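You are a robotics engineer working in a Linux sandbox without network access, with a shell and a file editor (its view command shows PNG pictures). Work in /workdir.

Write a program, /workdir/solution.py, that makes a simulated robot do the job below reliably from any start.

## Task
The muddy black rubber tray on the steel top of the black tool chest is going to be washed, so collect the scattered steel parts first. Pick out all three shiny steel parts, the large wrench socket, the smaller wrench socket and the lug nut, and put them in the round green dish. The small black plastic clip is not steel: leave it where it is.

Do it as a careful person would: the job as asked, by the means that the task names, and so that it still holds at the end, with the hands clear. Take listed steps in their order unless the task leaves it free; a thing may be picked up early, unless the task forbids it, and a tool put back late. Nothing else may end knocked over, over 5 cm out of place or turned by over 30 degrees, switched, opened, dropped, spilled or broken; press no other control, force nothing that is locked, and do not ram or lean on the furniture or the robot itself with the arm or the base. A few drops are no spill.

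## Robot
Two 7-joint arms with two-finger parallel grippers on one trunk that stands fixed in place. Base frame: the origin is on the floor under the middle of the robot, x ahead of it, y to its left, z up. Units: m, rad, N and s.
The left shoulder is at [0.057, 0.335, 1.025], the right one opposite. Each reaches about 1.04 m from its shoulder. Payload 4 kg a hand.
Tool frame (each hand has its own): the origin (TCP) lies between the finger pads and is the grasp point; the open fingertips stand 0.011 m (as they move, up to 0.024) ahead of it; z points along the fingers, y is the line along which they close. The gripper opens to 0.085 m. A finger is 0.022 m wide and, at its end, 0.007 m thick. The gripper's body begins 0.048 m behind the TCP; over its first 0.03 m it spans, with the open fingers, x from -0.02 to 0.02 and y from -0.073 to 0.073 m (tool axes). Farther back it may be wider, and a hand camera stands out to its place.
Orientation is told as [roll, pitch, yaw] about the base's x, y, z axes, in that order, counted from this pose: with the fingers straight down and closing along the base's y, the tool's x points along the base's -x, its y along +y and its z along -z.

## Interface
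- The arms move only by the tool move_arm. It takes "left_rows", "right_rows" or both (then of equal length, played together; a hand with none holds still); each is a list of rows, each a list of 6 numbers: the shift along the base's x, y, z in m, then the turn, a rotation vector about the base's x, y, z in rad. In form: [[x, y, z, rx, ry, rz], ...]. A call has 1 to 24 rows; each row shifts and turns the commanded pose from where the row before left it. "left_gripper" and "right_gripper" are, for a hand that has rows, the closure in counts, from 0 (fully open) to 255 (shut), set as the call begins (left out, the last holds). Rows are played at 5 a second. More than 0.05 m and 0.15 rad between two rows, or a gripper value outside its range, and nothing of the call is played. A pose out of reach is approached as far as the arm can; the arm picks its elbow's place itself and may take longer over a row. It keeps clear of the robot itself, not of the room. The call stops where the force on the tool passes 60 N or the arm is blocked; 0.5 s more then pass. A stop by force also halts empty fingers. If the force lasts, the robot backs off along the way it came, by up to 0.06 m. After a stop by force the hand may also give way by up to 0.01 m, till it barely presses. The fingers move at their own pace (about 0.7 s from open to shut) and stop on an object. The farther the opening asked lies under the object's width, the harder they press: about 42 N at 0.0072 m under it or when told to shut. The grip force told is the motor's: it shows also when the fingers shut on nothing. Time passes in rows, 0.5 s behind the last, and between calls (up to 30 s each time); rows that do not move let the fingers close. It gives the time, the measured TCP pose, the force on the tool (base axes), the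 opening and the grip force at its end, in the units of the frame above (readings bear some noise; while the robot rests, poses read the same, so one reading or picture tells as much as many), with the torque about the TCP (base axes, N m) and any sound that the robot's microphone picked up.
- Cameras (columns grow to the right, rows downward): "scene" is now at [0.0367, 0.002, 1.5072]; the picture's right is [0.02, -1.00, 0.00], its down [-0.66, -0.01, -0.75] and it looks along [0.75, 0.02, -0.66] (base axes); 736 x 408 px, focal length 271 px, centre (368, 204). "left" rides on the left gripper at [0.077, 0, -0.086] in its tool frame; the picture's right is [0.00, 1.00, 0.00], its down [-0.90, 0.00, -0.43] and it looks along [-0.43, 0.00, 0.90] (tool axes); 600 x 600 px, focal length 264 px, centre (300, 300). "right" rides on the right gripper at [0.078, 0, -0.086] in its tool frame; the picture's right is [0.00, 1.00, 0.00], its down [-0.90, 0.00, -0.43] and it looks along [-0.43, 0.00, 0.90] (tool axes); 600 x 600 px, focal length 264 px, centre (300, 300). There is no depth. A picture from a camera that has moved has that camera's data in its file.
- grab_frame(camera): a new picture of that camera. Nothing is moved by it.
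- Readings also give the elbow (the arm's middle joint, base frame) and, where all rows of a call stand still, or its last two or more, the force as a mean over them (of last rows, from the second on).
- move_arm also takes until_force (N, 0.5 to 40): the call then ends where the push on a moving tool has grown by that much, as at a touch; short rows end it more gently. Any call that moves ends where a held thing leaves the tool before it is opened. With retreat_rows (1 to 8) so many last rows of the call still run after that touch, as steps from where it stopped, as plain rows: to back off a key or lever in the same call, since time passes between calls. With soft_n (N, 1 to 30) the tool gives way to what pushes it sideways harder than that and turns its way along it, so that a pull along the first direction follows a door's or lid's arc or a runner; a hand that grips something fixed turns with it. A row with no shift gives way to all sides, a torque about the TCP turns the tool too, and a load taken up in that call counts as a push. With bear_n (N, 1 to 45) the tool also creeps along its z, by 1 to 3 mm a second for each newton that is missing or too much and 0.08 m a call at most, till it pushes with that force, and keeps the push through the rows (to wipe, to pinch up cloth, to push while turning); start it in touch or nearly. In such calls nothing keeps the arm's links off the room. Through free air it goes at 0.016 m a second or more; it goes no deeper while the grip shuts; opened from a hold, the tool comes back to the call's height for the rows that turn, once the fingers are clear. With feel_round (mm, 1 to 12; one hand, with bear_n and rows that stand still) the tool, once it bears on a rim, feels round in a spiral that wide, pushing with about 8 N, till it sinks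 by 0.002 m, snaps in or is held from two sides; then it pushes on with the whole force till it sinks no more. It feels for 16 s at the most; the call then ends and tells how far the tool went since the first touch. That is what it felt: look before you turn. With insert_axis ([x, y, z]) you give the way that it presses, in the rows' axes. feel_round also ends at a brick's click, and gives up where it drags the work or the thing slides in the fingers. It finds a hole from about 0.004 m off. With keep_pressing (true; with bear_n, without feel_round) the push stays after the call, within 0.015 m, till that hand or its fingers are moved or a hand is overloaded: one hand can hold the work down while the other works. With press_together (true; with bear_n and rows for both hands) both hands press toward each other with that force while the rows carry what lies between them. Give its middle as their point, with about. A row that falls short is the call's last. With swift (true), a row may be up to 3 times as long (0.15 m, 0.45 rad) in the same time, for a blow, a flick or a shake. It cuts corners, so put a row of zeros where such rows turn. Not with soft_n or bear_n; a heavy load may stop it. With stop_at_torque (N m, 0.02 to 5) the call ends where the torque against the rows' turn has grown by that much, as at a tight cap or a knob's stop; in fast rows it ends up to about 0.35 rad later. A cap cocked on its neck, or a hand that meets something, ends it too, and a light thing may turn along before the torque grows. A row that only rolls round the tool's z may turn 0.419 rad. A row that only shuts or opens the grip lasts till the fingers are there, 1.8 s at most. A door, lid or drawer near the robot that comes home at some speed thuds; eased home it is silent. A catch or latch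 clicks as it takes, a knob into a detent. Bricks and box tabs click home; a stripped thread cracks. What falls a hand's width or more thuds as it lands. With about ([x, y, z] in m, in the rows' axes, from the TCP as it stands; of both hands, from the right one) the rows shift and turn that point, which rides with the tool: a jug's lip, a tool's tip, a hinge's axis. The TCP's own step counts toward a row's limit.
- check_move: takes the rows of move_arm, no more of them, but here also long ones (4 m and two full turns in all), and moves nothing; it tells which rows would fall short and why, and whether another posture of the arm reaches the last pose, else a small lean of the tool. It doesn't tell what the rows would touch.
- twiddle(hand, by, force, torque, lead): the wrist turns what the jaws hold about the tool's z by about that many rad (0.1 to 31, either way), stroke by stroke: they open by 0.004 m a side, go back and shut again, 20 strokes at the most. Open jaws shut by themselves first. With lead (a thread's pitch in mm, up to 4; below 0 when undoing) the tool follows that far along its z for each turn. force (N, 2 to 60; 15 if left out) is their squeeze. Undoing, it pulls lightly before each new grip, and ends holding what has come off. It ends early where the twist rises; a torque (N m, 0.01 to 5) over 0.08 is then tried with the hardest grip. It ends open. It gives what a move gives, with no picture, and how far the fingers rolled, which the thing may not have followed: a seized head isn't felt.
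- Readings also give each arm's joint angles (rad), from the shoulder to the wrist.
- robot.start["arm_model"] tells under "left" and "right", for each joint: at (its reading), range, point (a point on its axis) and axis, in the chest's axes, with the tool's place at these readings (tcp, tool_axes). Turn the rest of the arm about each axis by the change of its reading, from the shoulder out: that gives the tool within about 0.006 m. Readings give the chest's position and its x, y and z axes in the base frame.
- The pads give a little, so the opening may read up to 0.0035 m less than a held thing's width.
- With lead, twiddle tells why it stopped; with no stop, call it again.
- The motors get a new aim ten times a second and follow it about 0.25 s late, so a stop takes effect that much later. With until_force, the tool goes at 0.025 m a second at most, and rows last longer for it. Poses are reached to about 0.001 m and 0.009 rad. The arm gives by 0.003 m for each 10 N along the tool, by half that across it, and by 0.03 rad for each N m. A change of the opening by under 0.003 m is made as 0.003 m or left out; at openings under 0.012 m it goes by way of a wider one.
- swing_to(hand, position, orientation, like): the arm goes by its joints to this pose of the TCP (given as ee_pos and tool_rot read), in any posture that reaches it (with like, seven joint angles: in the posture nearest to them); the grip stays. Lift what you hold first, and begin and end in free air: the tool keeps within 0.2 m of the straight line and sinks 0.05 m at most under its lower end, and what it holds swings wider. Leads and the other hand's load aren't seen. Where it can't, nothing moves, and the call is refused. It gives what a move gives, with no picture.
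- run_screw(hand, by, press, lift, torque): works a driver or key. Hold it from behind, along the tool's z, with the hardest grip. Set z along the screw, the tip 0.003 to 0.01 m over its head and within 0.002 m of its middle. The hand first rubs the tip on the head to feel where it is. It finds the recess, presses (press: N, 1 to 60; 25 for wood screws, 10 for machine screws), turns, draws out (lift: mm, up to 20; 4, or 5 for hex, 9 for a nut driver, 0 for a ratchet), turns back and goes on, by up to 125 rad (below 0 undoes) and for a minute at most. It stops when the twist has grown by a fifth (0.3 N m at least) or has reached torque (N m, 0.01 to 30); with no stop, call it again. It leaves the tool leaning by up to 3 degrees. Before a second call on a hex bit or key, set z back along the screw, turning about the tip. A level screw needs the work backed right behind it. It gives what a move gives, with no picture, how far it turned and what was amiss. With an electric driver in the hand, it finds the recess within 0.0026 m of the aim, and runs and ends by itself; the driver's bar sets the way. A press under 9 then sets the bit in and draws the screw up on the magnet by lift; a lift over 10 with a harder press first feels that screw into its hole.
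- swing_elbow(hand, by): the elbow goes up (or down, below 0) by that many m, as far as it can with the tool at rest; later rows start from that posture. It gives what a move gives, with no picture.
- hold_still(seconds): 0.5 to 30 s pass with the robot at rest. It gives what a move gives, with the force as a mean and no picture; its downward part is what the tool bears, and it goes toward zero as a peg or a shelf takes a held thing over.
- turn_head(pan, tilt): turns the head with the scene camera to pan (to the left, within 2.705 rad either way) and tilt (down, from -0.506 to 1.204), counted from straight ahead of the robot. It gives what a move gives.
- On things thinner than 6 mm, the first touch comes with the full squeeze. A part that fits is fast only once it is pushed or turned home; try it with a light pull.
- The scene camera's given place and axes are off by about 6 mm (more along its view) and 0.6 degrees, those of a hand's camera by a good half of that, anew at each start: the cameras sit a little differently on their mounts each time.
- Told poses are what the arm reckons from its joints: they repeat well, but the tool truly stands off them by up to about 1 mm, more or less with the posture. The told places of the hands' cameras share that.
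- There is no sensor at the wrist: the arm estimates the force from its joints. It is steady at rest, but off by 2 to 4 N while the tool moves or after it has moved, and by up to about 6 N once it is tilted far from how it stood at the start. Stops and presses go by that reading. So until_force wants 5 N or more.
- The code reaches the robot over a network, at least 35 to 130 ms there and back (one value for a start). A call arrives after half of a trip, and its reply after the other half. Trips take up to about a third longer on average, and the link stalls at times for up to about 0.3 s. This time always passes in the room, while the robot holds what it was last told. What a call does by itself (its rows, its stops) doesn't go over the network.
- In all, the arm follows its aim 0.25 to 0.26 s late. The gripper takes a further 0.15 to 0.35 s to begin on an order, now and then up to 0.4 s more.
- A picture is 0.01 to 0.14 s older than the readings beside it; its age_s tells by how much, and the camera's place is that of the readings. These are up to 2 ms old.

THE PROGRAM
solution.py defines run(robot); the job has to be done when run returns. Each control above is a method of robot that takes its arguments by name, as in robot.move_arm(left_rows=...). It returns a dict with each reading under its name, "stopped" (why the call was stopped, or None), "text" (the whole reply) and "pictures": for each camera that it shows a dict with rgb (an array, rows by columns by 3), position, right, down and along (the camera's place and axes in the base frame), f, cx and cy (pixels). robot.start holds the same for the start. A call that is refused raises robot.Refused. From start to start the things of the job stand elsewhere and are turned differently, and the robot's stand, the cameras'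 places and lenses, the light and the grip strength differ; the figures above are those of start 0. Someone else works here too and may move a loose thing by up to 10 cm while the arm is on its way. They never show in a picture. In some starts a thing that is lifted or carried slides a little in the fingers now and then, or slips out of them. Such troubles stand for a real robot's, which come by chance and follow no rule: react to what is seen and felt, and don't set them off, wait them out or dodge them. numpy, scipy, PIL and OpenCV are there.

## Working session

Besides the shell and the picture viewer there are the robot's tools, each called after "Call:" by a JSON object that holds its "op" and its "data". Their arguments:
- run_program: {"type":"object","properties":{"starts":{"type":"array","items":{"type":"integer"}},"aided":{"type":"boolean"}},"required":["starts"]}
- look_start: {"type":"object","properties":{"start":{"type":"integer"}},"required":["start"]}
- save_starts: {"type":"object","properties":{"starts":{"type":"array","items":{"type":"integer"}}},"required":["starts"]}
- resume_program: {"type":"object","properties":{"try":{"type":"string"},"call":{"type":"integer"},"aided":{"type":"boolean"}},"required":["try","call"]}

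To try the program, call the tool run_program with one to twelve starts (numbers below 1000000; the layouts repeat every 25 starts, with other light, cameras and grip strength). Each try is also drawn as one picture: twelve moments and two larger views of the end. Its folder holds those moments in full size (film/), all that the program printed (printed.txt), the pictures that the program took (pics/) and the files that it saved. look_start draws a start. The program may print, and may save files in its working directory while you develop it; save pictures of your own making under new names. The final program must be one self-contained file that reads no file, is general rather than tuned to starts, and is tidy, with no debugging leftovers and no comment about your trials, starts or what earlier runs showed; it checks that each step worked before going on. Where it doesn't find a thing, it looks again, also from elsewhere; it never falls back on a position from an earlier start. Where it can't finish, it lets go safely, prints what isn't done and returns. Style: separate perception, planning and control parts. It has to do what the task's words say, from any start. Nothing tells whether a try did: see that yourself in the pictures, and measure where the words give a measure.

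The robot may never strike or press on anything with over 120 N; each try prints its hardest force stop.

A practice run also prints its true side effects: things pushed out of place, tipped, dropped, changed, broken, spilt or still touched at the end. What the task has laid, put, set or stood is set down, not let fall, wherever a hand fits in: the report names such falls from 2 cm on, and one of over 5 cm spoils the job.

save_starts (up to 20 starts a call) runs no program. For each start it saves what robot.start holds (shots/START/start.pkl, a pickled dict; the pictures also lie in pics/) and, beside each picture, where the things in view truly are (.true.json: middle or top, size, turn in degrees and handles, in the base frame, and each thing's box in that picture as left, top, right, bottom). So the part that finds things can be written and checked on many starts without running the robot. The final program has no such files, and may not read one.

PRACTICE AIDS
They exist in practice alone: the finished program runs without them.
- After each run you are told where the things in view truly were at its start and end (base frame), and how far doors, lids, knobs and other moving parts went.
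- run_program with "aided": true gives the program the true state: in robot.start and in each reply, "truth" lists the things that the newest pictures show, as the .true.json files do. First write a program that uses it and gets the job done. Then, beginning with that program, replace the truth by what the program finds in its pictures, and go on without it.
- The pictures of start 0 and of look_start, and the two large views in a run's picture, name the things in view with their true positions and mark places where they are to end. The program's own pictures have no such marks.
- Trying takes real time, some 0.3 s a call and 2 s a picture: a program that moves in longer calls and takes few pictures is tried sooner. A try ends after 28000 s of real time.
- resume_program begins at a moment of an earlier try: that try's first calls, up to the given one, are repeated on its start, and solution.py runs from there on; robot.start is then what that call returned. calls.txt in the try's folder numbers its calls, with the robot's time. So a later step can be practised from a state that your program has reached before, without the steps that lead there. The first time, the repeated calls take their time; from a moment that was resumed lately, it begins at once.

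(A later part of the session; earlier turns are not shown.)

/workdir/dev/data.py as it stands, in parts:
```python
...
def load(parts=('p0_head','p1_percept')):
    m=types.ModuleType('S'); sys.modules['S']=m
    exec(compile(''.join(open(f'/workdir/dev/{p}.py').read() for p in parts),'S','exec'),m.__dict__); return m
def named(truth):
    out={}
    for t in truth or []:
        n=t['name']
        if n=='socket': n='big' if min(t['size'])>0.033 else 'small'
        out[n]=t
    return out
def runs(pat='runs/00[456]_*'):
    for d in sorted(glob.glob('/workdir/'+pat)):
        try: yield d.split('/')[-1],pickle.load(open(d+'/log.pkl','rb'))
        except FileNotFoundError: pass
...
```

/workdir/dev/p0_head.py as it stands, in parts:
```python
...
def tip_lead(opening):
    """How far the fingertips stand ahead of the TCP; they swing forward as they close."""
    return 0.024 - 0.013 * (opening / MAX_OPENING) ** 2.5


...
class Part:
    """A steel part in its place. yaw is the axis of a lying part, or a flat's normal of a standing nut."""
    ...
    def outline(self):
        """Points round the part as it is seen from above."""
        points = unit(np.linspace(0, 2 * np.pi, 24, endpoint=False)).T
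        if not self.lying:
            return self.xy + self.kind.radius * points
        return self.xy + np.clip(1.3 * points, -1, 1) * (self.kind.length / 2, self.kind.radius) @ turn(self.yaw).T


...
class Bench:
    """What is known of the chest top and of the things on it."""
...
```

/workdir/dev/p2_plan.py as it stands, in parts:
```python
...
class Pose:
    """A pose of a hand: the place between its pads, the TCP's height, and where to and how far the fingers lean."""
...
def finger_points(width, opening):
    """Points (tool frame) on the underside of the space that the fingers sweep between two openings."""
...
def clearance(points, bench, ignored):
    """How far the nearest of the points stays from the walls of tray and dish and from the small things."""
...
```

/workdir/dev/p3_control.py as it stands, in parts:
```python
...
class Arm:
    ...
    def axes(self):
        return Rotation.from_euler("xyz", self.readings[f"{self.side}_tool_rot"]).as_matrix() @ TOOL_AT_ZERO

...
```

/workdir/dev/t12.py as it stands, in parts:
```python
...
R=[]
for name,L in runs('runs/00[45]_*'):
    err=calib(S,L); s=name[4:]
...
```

```bash
cd /workdir; cat runs/008_start26/printed.txt | cut -c1-200; cat dev/data.py; ls runs dev shots
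```

```text
      TRUTH 0 socket0.037 ([0.713, 0.29, 1.043], 0, -90.0)
      TRUTH 0 detergent dish0.031 ([0.812, -0.278, 1.031], 0, -138.0)
      TRUTH 0 socket0.027 ([0.633, 0.06, 1.041], 0, -90.0)
      TRUTH 0 lug nut0.019 ([0.723, 0.17, 1.039], 0, -90.0)
      TRUTH 0 trim clip0.019 ([0.613, 0.21, 1.032], 0, -90.0)
   spot_tray ([0.6664 0.1805], 1.6477)
   spot_dish [ 0.8064 -0.2674]
      TRUTH 3 molded floor liner0.028 ([0.673, 0.17, 1.03], 0, -90.0)
   measure_top 1.0139
   find_tray ([0.6784 0.1705], 1.5779)
   find_clip [0.6164 0.2095]
   find_dish [ 0.8154 -0.2814]
   find_clip [0.6164 0.2085]
locate smaller socket[0.6364 0.0585] yaw 0 s 2.15
choose_grasp G right P[0.636 0.059] z 1.050 h 34 l 35 w 0.0265 o 0.055 af 0.0294
pick None | right [0.63   0.0549 1.0504] w 0.0268 t 54.6
      ! move_arm 55.8 stopped in row 3 (right hand): the held thing left the tool; the commanded pose is now the
Looking again: the smaller socket slipped from the fingers.
   seek_part smaller socket[0.637  0.0569] yaw 0 s 2.09
   seek_part smaller socket[0.637  0.0569] yaw 0 s 2.15
   find_clip [0.6164 0.2085]
locate smaller socket[0.637  0.0569] yaw 0 s 2.15
choose_grasp G right P[0.637 0.057] z 1.050 h 34 l 35 w 0.0265 o 0.055 af 0.0294
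pick None | right [0.6311 0.0536 1.05  ] w 0.026 t 78.8
   measure_sag (smaller socket[0.6386 0.0579] yaw 0 s 1.31, 0.0280)
   plan_release P[ 0.838 -0.3  ] z 1.072 h 2 l 35
   measure_sag (smaller socket[ 0.8387 -0.3027] yaw 0 s 1.86, 0.0080)
   find_dish [ 0.8144 -0.2804]
   plan_release P[ 0.837 -0.299] z 1.077 h 3 l 35
      ! move_arm 93.6 stopped in row 6 (right hand): the force on the tool changed by as much as was asked; the 
lower True | right [ 0.8311 -0.2999  1.0787] w 0.026 t 93.6
      TRUTH 19 socket0.027 ([0.837, -0.298, 1.038], 0, -132.0)
   find_clip None
locate smaller socket[ 0.8397 -0.3007] yaw 0 s 1.88
   find_clip None
locate lug nut[0.7254 0.1685] yaw 30 s 1.91
choose_grasp G right P[0.725 0.169] z 1.050 h 57 l 40 w 0.019 o 0.05 af 0.0292
pick None | right [0.7208 0.163  1.0504] w 0.022 t 118.0
   measure_sag (lug nut[0.7264 0.1699] yaw 30 s 1.78, 0.0000)
   plan_release P[ 0.831 -0.257] z 1.047 h 6 l 40
   measure_sag (lug nut[ 0.8327 -0.2594] yaw 53 s 1.53, 0.0020)
   find_dish [ 0.8154 -0.2804]
   plan_release P[ 0.832 -0.257] z 1.047 h 6 l 40
      ! move_arm 133.2 stopped in row 6 (right hand): the force on the tool changed by as much as was asked; the 
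lower True | right [ 0.8253 -0.2583  1.048 ] w 0.0212 t 133.2
      TRUTH 26 lug nut0.019 ([0.831, -0.256, 1.036], 0, -129.0)
   confirm_part smaller socket[ 0.8397 -0.3017] yaw 0 s 1.88
   find_clip None
locate lug nut[ 0.8331 -0.2587] yaw 53 s 1.76
   find_clip None
locate large socket[0.7124 0.2905] yaw 0 s 2.13
choose_grasp G right P[0.712 0.291] z 1.048 h 44 l 50 w 0.0365 o 0.065 af 0.0268
pick None | right [0.7099 0.2838 1.0481] w 0.0352 t 166.1
   measure_sag (large socket[0.7167 0.2886] yaw 0 s 1.69, 0.0060)
   plan_release P[ 0.805 -0.281] z 1.048 h 4 l 50
   measure_sag (large socket[ 0.8057 -0.2827] yaw 0 s 1.57, 0.0020)
   find_dish [ 0.8154 -0.2814]
   plan_release P[ 0.805 -0.282] z 1.048 h 4 l 50
      ! move_arm 184.1 stopped in row 6 (right hand): the force on the tool changed by as much as was asked; the 
lower True | right [ 0.7961 -0.2823  1.0495] w 0.0352 t 184.1
      TRUTH 33 socket0.037 ([0.802, -0.281, 1.04], 0, -131.0)
   confirm_part smaller socket[ 0.8397 -0.3017] yaw 0 s 1.87
   confirm_part lug nut[ 0.8331 -0.2587] yaw 53 s 1.77
   find_clip None
locate large socket[ 0.8048 -0.2827] yaw 0 s 1.67
   find_dish [ 0.8144 -0.2804]
   confirm_part smaller socket[ 0.8397 -0.3017] yaw 0 s 1.93
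   confirm_part large socket[ 0.8048 -0.2827] yaw 0 s 1.77
   confirm_part lug nut[ 0.8331 -0.2587] yaw 53 s 1.66
All three steel parts are in the dish.
cpu 16 pictures 37
import pickle,glob,numpy as np,sys,types
def load(parts=('p0_head','p1_percept')):
    m=types.ModuleType('S'); sys.modules['S']=m
    exec(compile(''.join(open(f'/workdir/dev/{p}.py').read() for p in parts),'S','exec'),m.__dict__); return m
def named(truth):
    out={}
    for t in truth or []:
        n=t['name']
        if n=='socket': n='big' if min(t['size'])>0.033 else 'small'
        out[n]=t
    return out
def runs(pat='runs/00[456]_*'):
    for d in sorted(glob.glob('/workdir/'+pat)):
        try: yield d.split('/')[-1],pickle.load(open(d+'/log.pkl','rb'))
        except FileNotFoundError: pass
def view(S,e,err=None):
    if e['cam']=='scene': return S.View(e['pic'])
    return S.View(e['pic'],(0,0,0) if err is None else err[e['cam']],e['pose'],e['width'])
def calib(S,L):
    err={}
    for h in ('left','right'):
        E=[e for e in L if e['cam']==h and e['width']>0.084][:4]
        err[h]=S.find_mount_error([view(S,e) for e in E])
    return err
dev:
aided.py
build.sh
cal.py
cal2.py
common.py
crops.py
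data.py
kin.py
mkcases.py
mont.py
p0_head.py
p1_percept.py
p2_plan.py
p3_control.py
scatter.py
scatter2.py
show.py
t1.py
t10.py
t11.py
t12.py
t13.py
t2.py
t3.py
t4.py
t5.py
t6.py
t7.py
t8.py
t9.py
trace.py
z.py

runs:
002_start0
003_start0
004_start0
004_start1
004_start2
004_start3
005_start10
005_start11
005_start3
005_start4
005_start5
005_start6
005_start7
005_start8
005_start9
006_start25
006_start27
006_start28
006_start29
006_start30
006_start31
006_start32
006_start34
006_start35
006_start36
007_start50
007_start53
007_start54
007_start55
007_start56
007_start57
007_start60
007_start61
008_start25
008_start26

shots:
0
1
10
11
2
3
4
5
6
7
8
9
```

```bash
cd /workdir; ls runs/008_start25 runs/008_start25/film; sed -n 25,60p runs/008_start25/calls.txt | cut -c1-260; echo; sed -n 55,75p runs/008_start26/calls.txt | cut -c1-260; grep -l "left the tool" runs/*/printed.txt
```

```text
runs/008_start25:
calls.txt
film
film.png
log.pkl
pics
printed.txt
solution.py

runs/008_start25/film:
00_0s.png
01_17s.png
02_33s.png
03_50s.png
04_68s.png
05_85s.png
06_102s.png
07_121s.png
08_145s.png
09_172s.png
10_203s.png
11_228s.png
25 44.9 s move_arm
26 46.0 s hold_still
27 46.2 s grab_frame
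28 47.3 s move_arm
29 48.4 s hold_still
30 48.6 s grab_frame
31 49.4 s check_move
32 50.4 s move_arm
33 51.5 s hold_still
34 51.7 s grab_frame
35 53.9 s move_arm
36 54.9 s move_arm
37 57.3 s move_arm
38 58.8 s move_arm
39 60.2 s move_arm
40 61.1 s move_arm
41 62.6 s move_arm
42 63.7 s hold_still
43 63.9 s grab_frame
44 65.1 s move_arm
45 66.3 s hold_still
46 66.4 s grab_frame
47 67.7 s move_arm
48 68.9 s hold_still
49 69.0 s grab_frame
50 70.2 s move_arm
51 71.3 s hold_still
52 71.5 s grab_frame
53 72.5 s move_arm
54 73.7 s hold_still
55 73.8 s grab_frame
56 74.7 s check_move
57 75.8 s move_arm
58 76.9 s hold_still
59 77.0 s grab_frame
60 78.5 s move_arm

55 70.0 s grab_frame
56 70.8 s check_move
57 71.9 s move_arm
58 72.9 s hold_still
59 73.0 s grab_frame
60 74.2 s move_arm
61 75.0 s move_arm
62 77.5 s move_arm
63 78.8 s move_arm
64 80.1 s move_arm
65 81.2 s hold_still
66 81.3 s grab_frame
67 82.7 s move_arm
68 87.6 s move_arm
69 88.6 s hold_still
70 88.7 s grab_frame
71 89.9 s move_arm
72 90.7 s move_arm
73 93.6 s move_arm
74 94.8 s move_arm
75 96.5 s move_arm
runs/004_start3/printed.txt
runs/005_start10/printed.txt
runs/005_start3/printed.txt
runs/005_start4/printed.txt
runs/006_start29/printed.txt
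runs/006_start35/printed.txt
runs/007_start50/printed.txt
runs/007_start53/printed.txt
runs/007_start54/printed.txt
runs/007_start55/printed.txt
runs/007_start56/printed.txt
runs/007_start57/printed.txt
runs/007_start60/printed.txt
runs/008_start25/printed.txt
runs/008_start26/printed.txt
```

```bash
cd /workdir; cat dev/aided.py | head -150; cat dev/common.py
```

```text
def run(robot):
    h=H(robot); rad=np.radians
    for c in ('left','right'): h.log.append(dict(cam=c,pic=robot.start['pictures'][c],truth=robot.start['truth'],tag='start',pose=h.pose(c),width=0.0853))
    PARK={'right':([0.42,-0.55,1.25],frame(-0.5,rad(35))),'left':([0.42,0.55,1.25],frame(0.5,rad(35)))}
    for hand in PARK: h.swing(hand,*PARK[hand],[-0.5,0.2,0,1.2,0,1.2,0])
    h.r=robot.turn_head(pan=0.0,tilt=0.65)
    known={}
    def look(cam,tag):
        if cam!='scene': h.r=robot.hold_still(seconds=0.5)
        for t in h.snap(cam,tag)['truth']:
            n=t['name']
            if n=='socket': n='big' if max(t['size'])>0.039 else 'small'
            if n in('big','small','lug nut','detergent dish','trim clip'):
                if n in known and np.linalg.norm(np.array(t['centre'])-known[n]['centre'])>0.002: print('   ',tag,n,t['centre'],t['tilt'],t['foot_top_z'],'rel',np.round(h.pose(cam)[1].T@(np.array(t['centre'])-h.pose(cam)[0]),4) if cam!='scene' else '')
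                known[n]=t
    look('scene','scene')
    P=lambda n:np.array(known[n]['centre'])
    def reach(hand,p,tilt):
        R=frame(azim(hand,p),tilt); w=np.array([p[0],p[1],1.11])-0.3095*R[:,2]
        return np.linalg.norm(w-[*SH[hand],1.025])<0.722
    def tilt_for(hand,*ps):
        for t in (35,40,45):
            if all(reach(hand,p,rad(t)) for p in ps): return rad(t)
    def over(hand,p,z,tilt,back=0,side=0,**kw):
        az=azim(hand,p); u=np.array([np.cos(az),np.sin(az)]); v=np.array([-u[1],u[0]])
        return h.goto(hand,list(p[:2]-back*u+side*v)+[z],frame(az,tilt),**kw)
    mid=P('lug nut')-[0.05,0,0]
    for back,side in ((0.10,-0.06),(0.06,0.06)):
        az=azim('right',mid); u=np.array([np.cos(az),np.sin(az)]); v=np.array([-u[1],u[0]])
        h.goto('right',list(mid[:2]-back*u+side*v)+[1.17],frame(az,rad(40))); look('right','survey')
    def pick(hand,n,tilt):
        for k in range(4):
            p=P(n); over(hand,p,1.105,tilt,0.02,grip=0); look(hand,'hover '+n)
            if np.linalg.norm(P(n)-p)<0.004: break
        foot=known[n]['foot_top_z'][0]
        over(hand,p,1.10,tilt,0.012*np.sin(tilt))
        over(hand,p,foot+0.021+0.012*np.cos(tilt),tilt,0.012*np.sin(tilt),until_force=10,step=0.02); look(hand,'down '+n)
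        h.goto(hand,h.pose(hand)[0],grip=255)
        h.goto(hand,h.pose(hand)[0]+[0,0,1.066-foot],step=0.015); look(hand,'lifted '+n)
        return h.r[hand+'_gripper_width']
    def held(hand): return h.r[hand+'_gripper_width']>0.012
    def place(hand,n,target,tilt,floor):
        z=h.pose(hand)[0][2]
        p=target(); over(hand,p,z,tilt,0.012*np.sin(tilt),step=0.025); look(hand,'carried '+n)
        if not held(hand): return False
        p=target(); over(hand,p,z,tilt,0.012*np.sin(tilt),step=0.025)
        if not held(hand): return False
        over(hand,p,floor+0.021+0.012*np.cos(tilt)-0.004,tilt,0.012*np.sin(tilt),until_force=6,step=0.01)
        w=h.r[hand+'_gripper_width']
        h.goto(hand,h.pose(hand)[0],grip=int(255*(1-(w+0.012)/0.085)))
        h.goto(hand,h.pose(hand)[0]+[0,0,0.06],step=0.02)
        over(hand,p,1.11,tilt,0.04,grip=0); look(hand,'after '+n)
        return True
    slots={'small':(0.020,-0.021),'lug nut':(0.020,0.025),'big':(-0.022,0)}
    for n in ('small','lug nut','big'):
        def target():
            d=P('detergent dish'); az=azim('right',d); a,b=slots[n]
            return d+[a*np.cos(az)-b*np.sin(az),a*np.sin(az)+b*np.cos(az),0]
        for attempt in range(4):
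            tilt=tilt_for('right',P(n),P('detergent dish'))
            if tilt is None:
                print('RELAY')
                h.goto('right',[0.5,-0.35,1.15],frame(0,rad(35)))
                pick('left',n,rad(40))
                if held('left'): place('left',n,lambda:mid+[0,-0.07,0],rad(40),1.023)
                h.goto('left',h.pose('left')[0]+[0,0,0.04],grip=0); h.goto('left',*PARK['left']); continue
            pick('right',n,tilt)
            if held('right') and place('right',n,target,tilt,1.019): break
            print('LOST',n)
            h.goto('right',h.pose('right')[0]+[-0.03,0,0.06],grip=0); look('right','lost '+n)
    h.goto('right',*PARK['right']); look('scene','end')
    h.save()
import numpy as np, pickle
from scipy.spatial.transform import Rotation as Rot
HOME=np.diag([-1.,1,-1])
SH={'right':np.array([0.06,-0.335]),'left':np.array([0.06,0.335])}
def frame(az,tilt):
    z=np.array([np.sin(tilt)*np.cos(az),np.sin(tilt)*np.sin(az),-np.cos(tilt)])
    x=np.array([np.cos(tilt)*np.cos(az),np.cos(tilt)*np.sin(az),np.sin(tilt)])
    return np.c_[x,np.cross(z,x),z]
def azim(hand,p):
    d=np.array(p[:2])-SH[hand]; return np.arctan2(d[1],d[0])
class H:
    def __init__(s,robot): s.robot=robot; s.r=robot.start; s.log=[]; s.truth=robot.start.get('truth')
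    def pose(s,hand):
        return np.array(s.r[hand+'_ee_pos']), Rot.from_euler('xyz',s.r[hand+'_tool_rot']).as_matrix()@HOME
    def show(s,hand,tag=''):
        r=s.r
        if r['stopped'] or 'reach' in r['text'] or 'ound' in r['text']: print(tag,'t',r['time'],r[hand+'_ee_pos'],r[hand+'_tool_rot'],'F',r[hand+'_contact_force'],'w',r[hand+'_gripper_width'],r[hand+'_grip_force'],(r['stopped'] or '')[:70],[l for l in r['text'].split('\n') if 'reach' in l or 'sound' in l or 'heard' in l])
    def goto(s,hand,p,R=None,grip=None,step=0.04,**kw):
        cur,R0=s.pose(hand)
        if R is None: R=R0
        d=np.array(p)-cur; w=Rot.from_matrix(R@R0.T).as_rotvec()
        n=int(min(24,max(1,np.ceil(np.linalg.norm(d)/step),np.ceil(np.linalg.norm(w)/0.14))))
        kw[hand+'_rows']=[list(d/n)+list(w/n)]*n
        if grip is not None: kw[hand+'_gripper']=grip
        s.r=s.robot.move_arm(**kw); s.show(hand,'goto'); return s.r
    def swing(s,hand,p,R,like):
        s.r=s.robot.swing_to(hand=hand,position=list(map(float,p)),orientation=list(map(float,Rot.from_matrix(R@HOME).as_euler('xyz'))),like=like); s.show(hand,'swing')
    def snap(s,cam,tag=''):
        r=s.robot.grab_frame(camera=cam)
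        s.log.append(dict(cam=cam,pic=r['pictures'][cam],truth=r.get('truth'),tag=tag,pose=None if cam=='scene' else s.pose(cam),width=None if cam=='scene' else s.r[cam+'_gripper_width']))
        return r
    def save(s): pickle.dump(s.log,open('log.pkl','wb'))
    def thing(s,name,k=0,truth=None):
        l=sorted([t for t in (truth or s.truth) if t['name']==name],key=lambda t:-max(t['size'][:2])); return np.array(l[k]['centre'])
```

```bash
cd /workdir; cat > dev/sheet.py <<'EOF'
import sys,pickle,numpy as np,cv2
L=pickle.load(open(f'/workdir/runs/{sys.argv[1]}/log.pkl','rb'))
idx=[int(a) for a in sys.argv[2:]]
tiles=[]
for i in idx:
    im=np.asarray(L[i]['pic']['rgb'])[...,:3].astype(np.uint8)
    im=cv2.resize(im,(500,500))
    cv2.putText(im,f"{i} t={L[i].get('time')}",(5,20),0,0.7,(255,255,0),2)
    tiles.append(im)
while len(tiles)%3: tiles.append(np.zeros_like(tiles[0]))
out=np.vstack([np.hstack(tiles[k:k+3]) for k in range(0,len(tiles),3)])
cv2.imwrite('/tmp/sheet.png',out[...,::-1])
EOF
python - <<'EOF'
import pickle,sys
sys.path.insert(0,'/workdir/dev')
from data import *
L=pickle.load(open('/workdir/runs/008_start26/log.pkl','rb'))
for i,e in enumerate(L[:21]):
    t=named(e['truth']).get('small')
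    print(i,e['cam'],e['time'],e['width'],None if e['pose'] is None else np.round(e['pose'][0],4),t and (t['centre'],t['tilt']))
EOF
python dev/sheet.py 008_start26 10 11 15 16 17 18
```

```text
0 scene 16.6 None None ([0.633, 0.06, 1.041], 0)
1 scene 17.7 None None ([0.633, 0.06, 1.041], 0)
2 right 21.7 0.0852 [ 0.7305 -0.2749  1.1662] ([0.633, 0.06, 1.041], 0)
3 right 24.4 0.0852 [ 0.6314 -0.1831  1.1714] ([0.633, 0.06, 1.041], 0)
4 right 27.1 0.0852 [ 0.5272 -0.2524  1.171 ] ([0.633, 0.06, 1.041], 0)
5 right 31.2 0.0852 [0.571  0.0196 1.1716] ([0.633, 0.06, 1.041], 0)
6 right 33.9 0.0852 [0.5173 0.159  1.1713] ([0.633, 0.06, 1.041], 0)
7 right 36.2 0.0852 [0.6311 0.1503 1.1708] ([0.633, 0.06, 1.041], 0)
8 right 42.4 0.0852 [ 0.5974 -0.0035  1.1139] ([0.633, 0.06, 1.041], 0)
9 right 44.6 0.0852 [0.5815 0.057  1.1135] ([0.633, 0.06, 1.041], 0)
10 right 48.1 0.0852 [0.6304 0.0554 1.1034] ([0.633, 0.06, 1.041], 0)
11 right 59.2 0.0852 [ 0.5544 -0.0455  1.1533] ([0.634, 0.058, 1.041], 0)
12 right 62.2 0.0852 [0.526  0.0306 1.1544] ([0.634, 0.058, 1.041], 0)
13 right 65.3 0.0852 [0.6124 0.0448 1.1538] ([0.634, 0.058, 1.041], 0)
14 right 67.7 0.0852 [ 0.5991 -0.0058  1.1136] ([0.634, 0.058, 1.041], 0)
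15 right 70.0 0.0852 [0.5809 0.0553 1.1139] ([0.634, 0.058, 1.041], 0)
16 right 72.9 0.0852 [0.6321 0.0534 1.1038] ([0.634, 0.058, 1.041], 0)
17 right 81.2 0.026 [0.6314 0.0541 1.0921] ([0.635, 0.059, 1.055], 0)
18 right 88.6 0.026 [ 0.8305 -0.3017  1.1174] ([0.836, -0.3, 1.077], 1)
19 right 99.2 0.0852 [ 0.7728 -0.3327  1.1137] ([0.837, -0.298, 1.038], 0)
20 right 102.1 0.0852 [ 0.7901 -0.2741  1.1144] ([0.837, -0.298, 1.038], 0)
```

View /tmp/sheet.png

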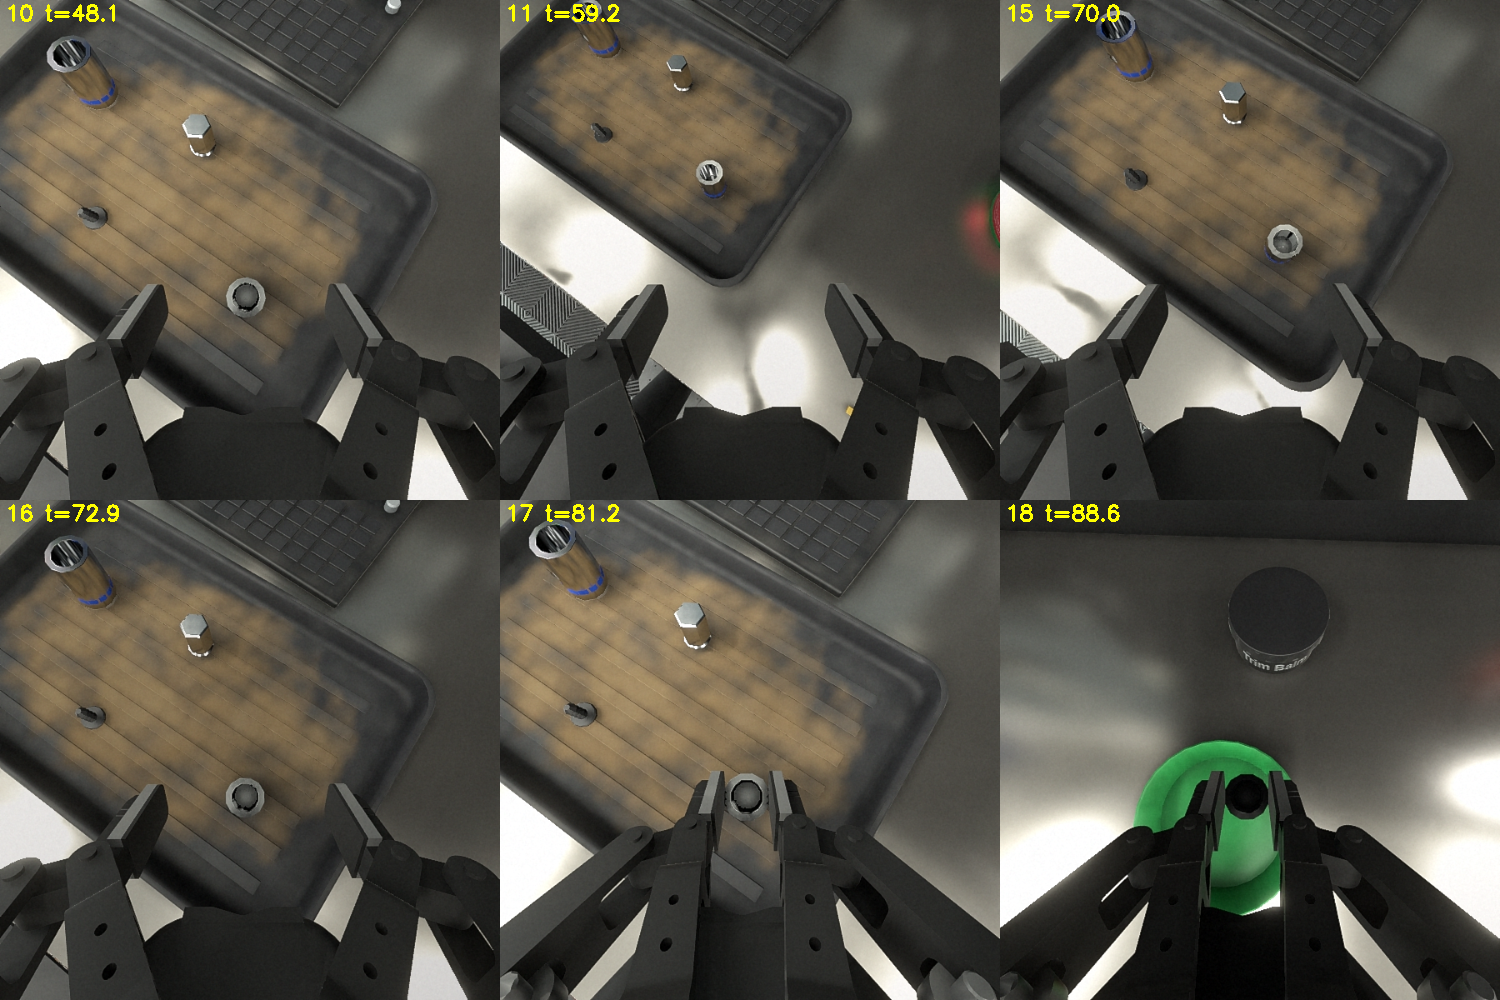

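```bash
cd /workdir/dev; nproc; cat > slots.py <<'EOF'
from data import *
from itertools import permutations
from scipy.optimize import differential_evolution
from multiprocessing import Pool
S=load(('p0_head','p1_percept','p2_plan'))
K={'L':S.LARGE_SOCKET,'S':S.SMALL_SOCKET,'N':S.LUG_NUT}
SL=0.005
F={k:S.finger_points(max(v.width,2*v.radius),max(v.width,2*v.radius)+2*SL) for k,v in K.items()}
def rooms(order,x,lean):
    b=S.Bench(tray_xy=np.array([5.,5]),dish_xy=np.zeros(2)); out=[]
    for i,k in enumerate(order):
        kind=K[k]; xy=np.array(x[3*i:3*i+2]); fl=b.top+S.DISH_FLOOR
        af=S.TIP_GAP+S.tip_lead(kind.width)*np.cos(lean)+S.PAD_HALF*np.sin(lean)
        p=S.Pose(xy,fl+af,x[3*i+2],lean); part=S.Part(kind,xy)
        pts=np.vstack([np.insert(part.outline(),2,fl,axis=1),p.tcp+F[k]@p.axes.T])
        out.append(S.clearance(pts,b,kind)); b.parts[kind]=part
    return out
def job(a):
    order,sw=a
    f=lambda x:-min(min(rooms(order,x,l)) for l in np.radians([35,48]))
    r=differential_evolution(f,[(-.04,.04),(-.04,.04),(-sw,sw+1e-6)]*3,maxiter=150,popsize=8,seed=1,tol=0.003,polish=False)
    return order,sw,-r.fun,np.round(r.x,3)
if __name__=='__main__':
    print('old',rooms('SNL',[.02,-.021,0,.02,.025,0,-.022,0,0],np.radians(35)))
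    with Pool(4) as p:
        for r in p.imap(job,[(o,s) for s in (0.0,0.5) for o in ('SNL','NSL','LSN','LNS','SLN','NLS')]): print(r,flush=True)
EOF
time OMP_NUM_THREADS=1 python slots.py
```

```text
2
old [0.00235971236302739, 0.0009502045115485844, 0.0026005341377938473]
('SNL', 0.0, np.float64(0.003710967993128783), array([ 0.036,  0.   ,  0.   ,  0.   , -0.004,  0.   ,  0.001,  0.   ,
        0.   ]))
('NSL', 0.0, np.float64(0.00403066260617007), array([ 0.037,  0.   ,  0.   ,  0.003, -0.   ,  0.   ,  0.004,  0.   ,
        0.   ]))
('LSN', 0.0, np.float64(-0.0006145769506041088), array([ 0.027,  0.013,  0.   , -0.008,  0.023,  0.   , -0.008, -0.023,
        0.   ]))
('LNS', 0.0, np.float64(0.0024990224300853042), array([ 0.032, -0.001,  0.   , -0.006,  0.001,  0.   , -0.006,  0.001,
        0.   ]))
('SLN', 0.0, np.float64(0.004272849922023175), array([ 0.033,  0.001,  0.   ,  0.033,  0.   ,  0.   , -0.003, -0.   ,
        0.   ]))
('NLS', 0.0, np.float64(0.004006253497299245), array([ 0.032,  0.005,  0.   ,  0.033,  0.002,  0.   , -0.003,  0.   ,
        0.   ]))
('SNL', 0.5, np.float64(0.003710967993128783), array([ 0.036,  0.006,  0.148, -0.002,  0.001,  0.068,  0.001, -0.   ,
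       -0.202]))
('NSL', 0.5, np.float64(0.003710967993128783), array([ 0.036, -0.001,  0.048,  0.002, -0.   , -0.099,  0.001, -0.001,
       -0.373]))
('LSN', 0.5, np.float64(-0.0006099798475034252), array([ 0.031,  0.008,  0.188, -0.006,  0.016,  0.163, -0.006, -0.023,
        0.125]))
('LNS', 0.5, np.float64(-0.0005542889382504019), array([ 0.036,  0.014,  0.362, -0.006,  0.017,  0.398,  0.006, -0.02 ,
        0.4  ]))
('SLN', 0.5, np.float64(0.003878568868476956), array([ 0.024,  0.011,  0.229,  0.025,  0.011,  0.325, -0.008, -0.005,
        0.499]))
('NLS', 0.5, np.float64(0.004006253497299245), array([ 0.029,  0.009,  0.039,  0.032,  0.009,  0.299, -0.003, -0.   ,
        0.173]))
real	1m32.399s
user	2m54.068s
sys	0m0.106s
```

```bash
cd /workdir/dev; sed -i 's/pts=np.vstack(\[np.insert(part.outline(),2,fl,axis=1)/pts=np.vstack([np.insert(np.vstack([part.outline(),(part.outline()+xy)\/2,xy]),2,fl,axis=1)/; s/maxiter=150,popsize=8/maxiter=250,popsize=10/; s/Pool(4)/Pool(2)/; s/for s in (0.0,0.5)/for s in (0.45,)/' slots.py; time OMP_NUM_THREADS=1 python slots.py
```

```text
old [0.00235971236302739, 0.0009502045115485844, 0.0026005341377938473]
('SNL', 0.45, np.float64(0.0024789697674723454), array([ 0.035, -0.016, -0.427,  0.021,  0.024,  0.313, -0.002, -0.   ,
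        0.266]))
('NSL', 0.45, np.float64(0.00218771064957095), array([ 0.035, -0.017, -0.445,  0.021,  0.024,  0.449, -0.002, -0.001,
        0.406]))
('LSN', 0.45, np.float64(-0.00047953056553784457), array([ 0.036,  0.001, -0.112,  0.002, -0.026,  0.07 , -0.008,  0.013,
        0.201]))
('LNS', 0.45, np.float64(0.0004139260239043596), array([ 0.036,  0.008,  0.218,  0.008, -0.031, -0.384, -0.002,  0.01 ,
        0.33 ]))
('SLN', 0.45, np.float64(-0.0004360825479001462), array([-0.004,  0.007,  0.361,  0.029, -0.002, -0.302, -0.034,  0.002,
       -0.069]))
('NLS', 0.45, np.float64(-0.0004347267680220174), array([-0.004,  0.003,  0.141,  0.029,  0.007, -0.085, -0.031, -0.01 ,
        0.347]))
real	1m54.966s
user	3m34.433s
sys	0m0.097s
```

```bash
cd /workdir/dev; sed -i 's/af=S.TIP_GAP+/af=TH[k]+/; s/order,sw=a/order,sw,th=a; TH.update(zip("SNL",th))/; s/return order,sw,/return order,sw,th,/; s/^SL=0.005/SL=0.005; TH=dict(S=.004,N=.004,L=.004)/' slots.py; sed -i 's/\[(o,s) for s in (0.45,) for o in (.*)\]/[(o,s,th) for s in (0.0,0.35) for o in ("SNL",) for th in ((.009,.009,.009),(.008,.008,.014),(.012,.012,.012),(.011,.008,.018))]/' slots.py; tail -3 slots.py; time OMP_NUM_THREADS=1 python slots.py
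```

```text
    print('old',rooms('SNL',[.02,-.021,0,.02,.025,0,-.022,0,0],np.radians(35)))
    with Pool(2) as p:
        for r in p.imap(job,[(o,s,th) for s in (0.0,0.35) for o in ("SNL",) for th in ((.009,.009,.009),(.008,.008,.014),(.012,.012,.012),(.011,.008,.018))]): print(r,flush=True)
old [0.00235971236302739, 0.0009502045115485844, 0.0026005341377938473]
('SNL', 0.0, (0.009, 0.009, 0.009), np.float64(0.0034521619550433747), array([ 0.023,  0.019,  0.   ,  0.021, -0.023,  0.   , -0.009,  0.   ,
        0.   ]))
('SNL', 0.0, (0.008, 0.008, 0.014), np.float64(0.00498959207609022), array([ 0.036, -0.   ,  0.   ,  0.006,  0.   ,  0.   , -0.029, -0.   ,
        0.   ]))
('SNL', 0.0, (0.012, 0.012, 0.012), np.float64(0.0034404611414343977), array([ 0.019, -0.023,  0.   ,  0.017,  0.024,  0.   , -0.024,  0.   ,
        0.   ]))
('SNL', 0.0, (0.011, 0.008, 0.018), np.float64(0.005780323032539864), array([ 0.036, -0.   ,  0.   ,  0.003, -0.002,  0.   , -0.032,  0.   ,
        0.   ]))
('SNL', 0.35, (0.009, 0.009, 0.009), np.float64(0.004714101066668752), array([ 0.033, -0.014, -0.347,  0.016,  0.026,  0.318, -0.007, -0.002,
        0.346]))
('SNL', 0.35, (0.008, 0.008, 0.014), np.float64(0.004152144024876764), array([ 0.027,  0.018,  0.334,  0.013, -0.024, -0.334, -0.028,  0.003,
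       -0.094]))
('SNL', 0.35, (0.012, 0.012, 0.012), np.float64(0.0034404611414343977), array([ 0.025, -0.02 , -0.257,  0.016,  0.026,  0.088, -0.02 , -0.009,
        0.076]))
('SNL', 0.35, (0.011, 0.008, 0.018), np.float64(0.005780323032539864), array([ 0.036,  0.001, -0.02 ,  0.003, -0.005,  0.201, -0.032,  0.002,
       -0.082]))
real	1m19.409s
user	2m20.952s
sys	0m0.115s
```

```bash
cd /workdir/dev; python - <<'EOF'
from data import *
for n,L in runs('runs/00[45678]_*'):
    seen=0
    for e in L:
        if e['cam']!='scene' and 0.015<e['width']<0.0245:
            t=named(e['truth']).get('lug nut')
            if t and seen<1:
                y=e['pose'][1][:,1]; a=np.degrees(np.arctan2(y[1],y[0]))
                print(n,e['tag'],e['width'],'close dir - yaw',round((a-t['yaw'])%60), 'af',round(e['pose'][0][2]-t['foot_top_z'][0],4),t['tilt'],t['size']); seen+=1
EOF
python - <<'EOF'
import pickle,cv2,numpy as np
L=pickle.load(open('/workdir/runs/008_start26/log.pkl','rb'))
ims=[]
for i,(x,y) in ((17,(232,160)),(16,(235,165)),(24,(297,355)),(25,(297,355))):
    im=np.asarray(L[i]['pic']['rgb'])[...,:3].astype(np.uint8)
    ims.append(cv2.resize(im[y-50:y+50,x-50:x+50],None,fx=4,fy=4,interpolation=cv2.INTER_CUBIC))
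cv2.imwrite('/tmp/sheet.png',np.hstack(ims)[...,::-1])
EOF
```

```text
004_start0 gripped lug nut 0.0192 close dir - yaw 31 af 0.031 0 [0.022, 0.019, 0.032]
004_start1 gripped lug nut 0.0192 close dir - yaw 31 af 0.0305 1 [0.022, 0.019, 0.032]
004_start2 gripped lug nut 0.0191 close dir - yaw 29 af 0.0302 0 [0.022, 0.019, 0.032]
005_start10 lifted lug nut 0.0192 close dir - yaw 30 af 0.0307 0 [0.022, 0.019, 0.032]
005_start11 lifted lug nut 0.0192 close dir - yaw 29 af 0.0298 0 [0.022, 0.019, 0.032]
005_start3 lifted lug nut 0.0207 close dir - yaw 43 af 0.0321 0 [0.022, 0.019, 0.032]
005_start4 lifted lug nut 0.0192 close dir - yaw 29 af 0.0316 2 [0.022, 0.019, 0.032]
005_start5 lifted lug nut 0.0192 close dir - yaw 31 af 0.0319 1 [0.022, 0.019, 0.032]
005_start6 lifted lug nut 0.0192 close dir - yaw 31 af 0.03 0 [0.022, 0.019, 0.032]
005_start7 lifted lug nut 0.0191 close dir - yaw 29 af 0.03 0 [0.022, 0.019, 0.032]
005_start8 lifted lug nut 0.0193 close dir - yaw 31 af 0.03 0 [0.022, 0.019, 0.032]
005_start9 lifted lug nut 0.0192 close dir - yaw 30 af 0.0306 1 [0.022, 0.019, 0.032]
008_start25  0.0215 close dir - yaw 56 af 0.0276 0 [0.022, 0.019, 0.032]
008_start26  0.022 close dir - yaw 57 af 0.0281 0 [0.022, 0.019, 0.032]
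```

View /tmp/sheet.png

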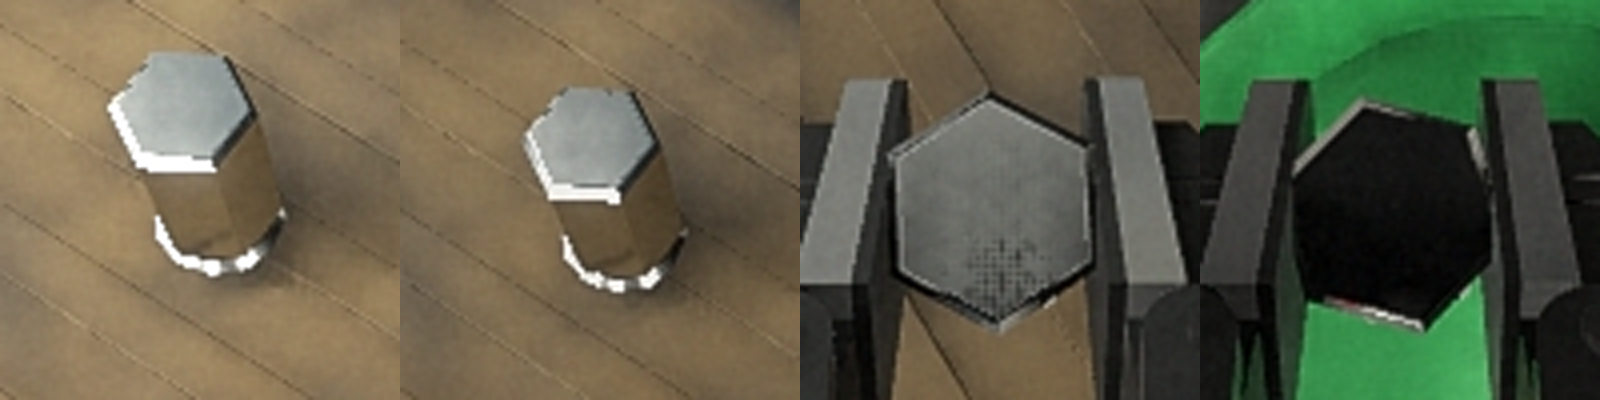

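```bash
cd /workdir/dev; python - <<'EOF'
from data import *
import cv2
ims=[]
for n,L in runs('runs/00[45]_*'):
    for e in L:
        if e['cam']=='right' and 0.015<e['width']<0.0245 and 'lug' in e['tag']:
            im=np.asarray(e['pic']['rgb'])[...,:3].astype(np.uint8); x,y=297,355
            t=cv2.resize(im[y-60:y+60,x-60:x+60],None,fx=3,fy=3,interpolation=cv2.INTER_CUBIC)
            cv2.putText(t,f"{n} {e['width']}",(5,20),0,0.6,(255,255,0),2); ims.append(t); break
ims=ims[:8]
cv2.imwrite('/tmp/sheet.png',np.vstack([np.hstack(ims[:4]),np.hstack(ims[4:])])[...,::-1])
EOF
```

```text
(no output)
```

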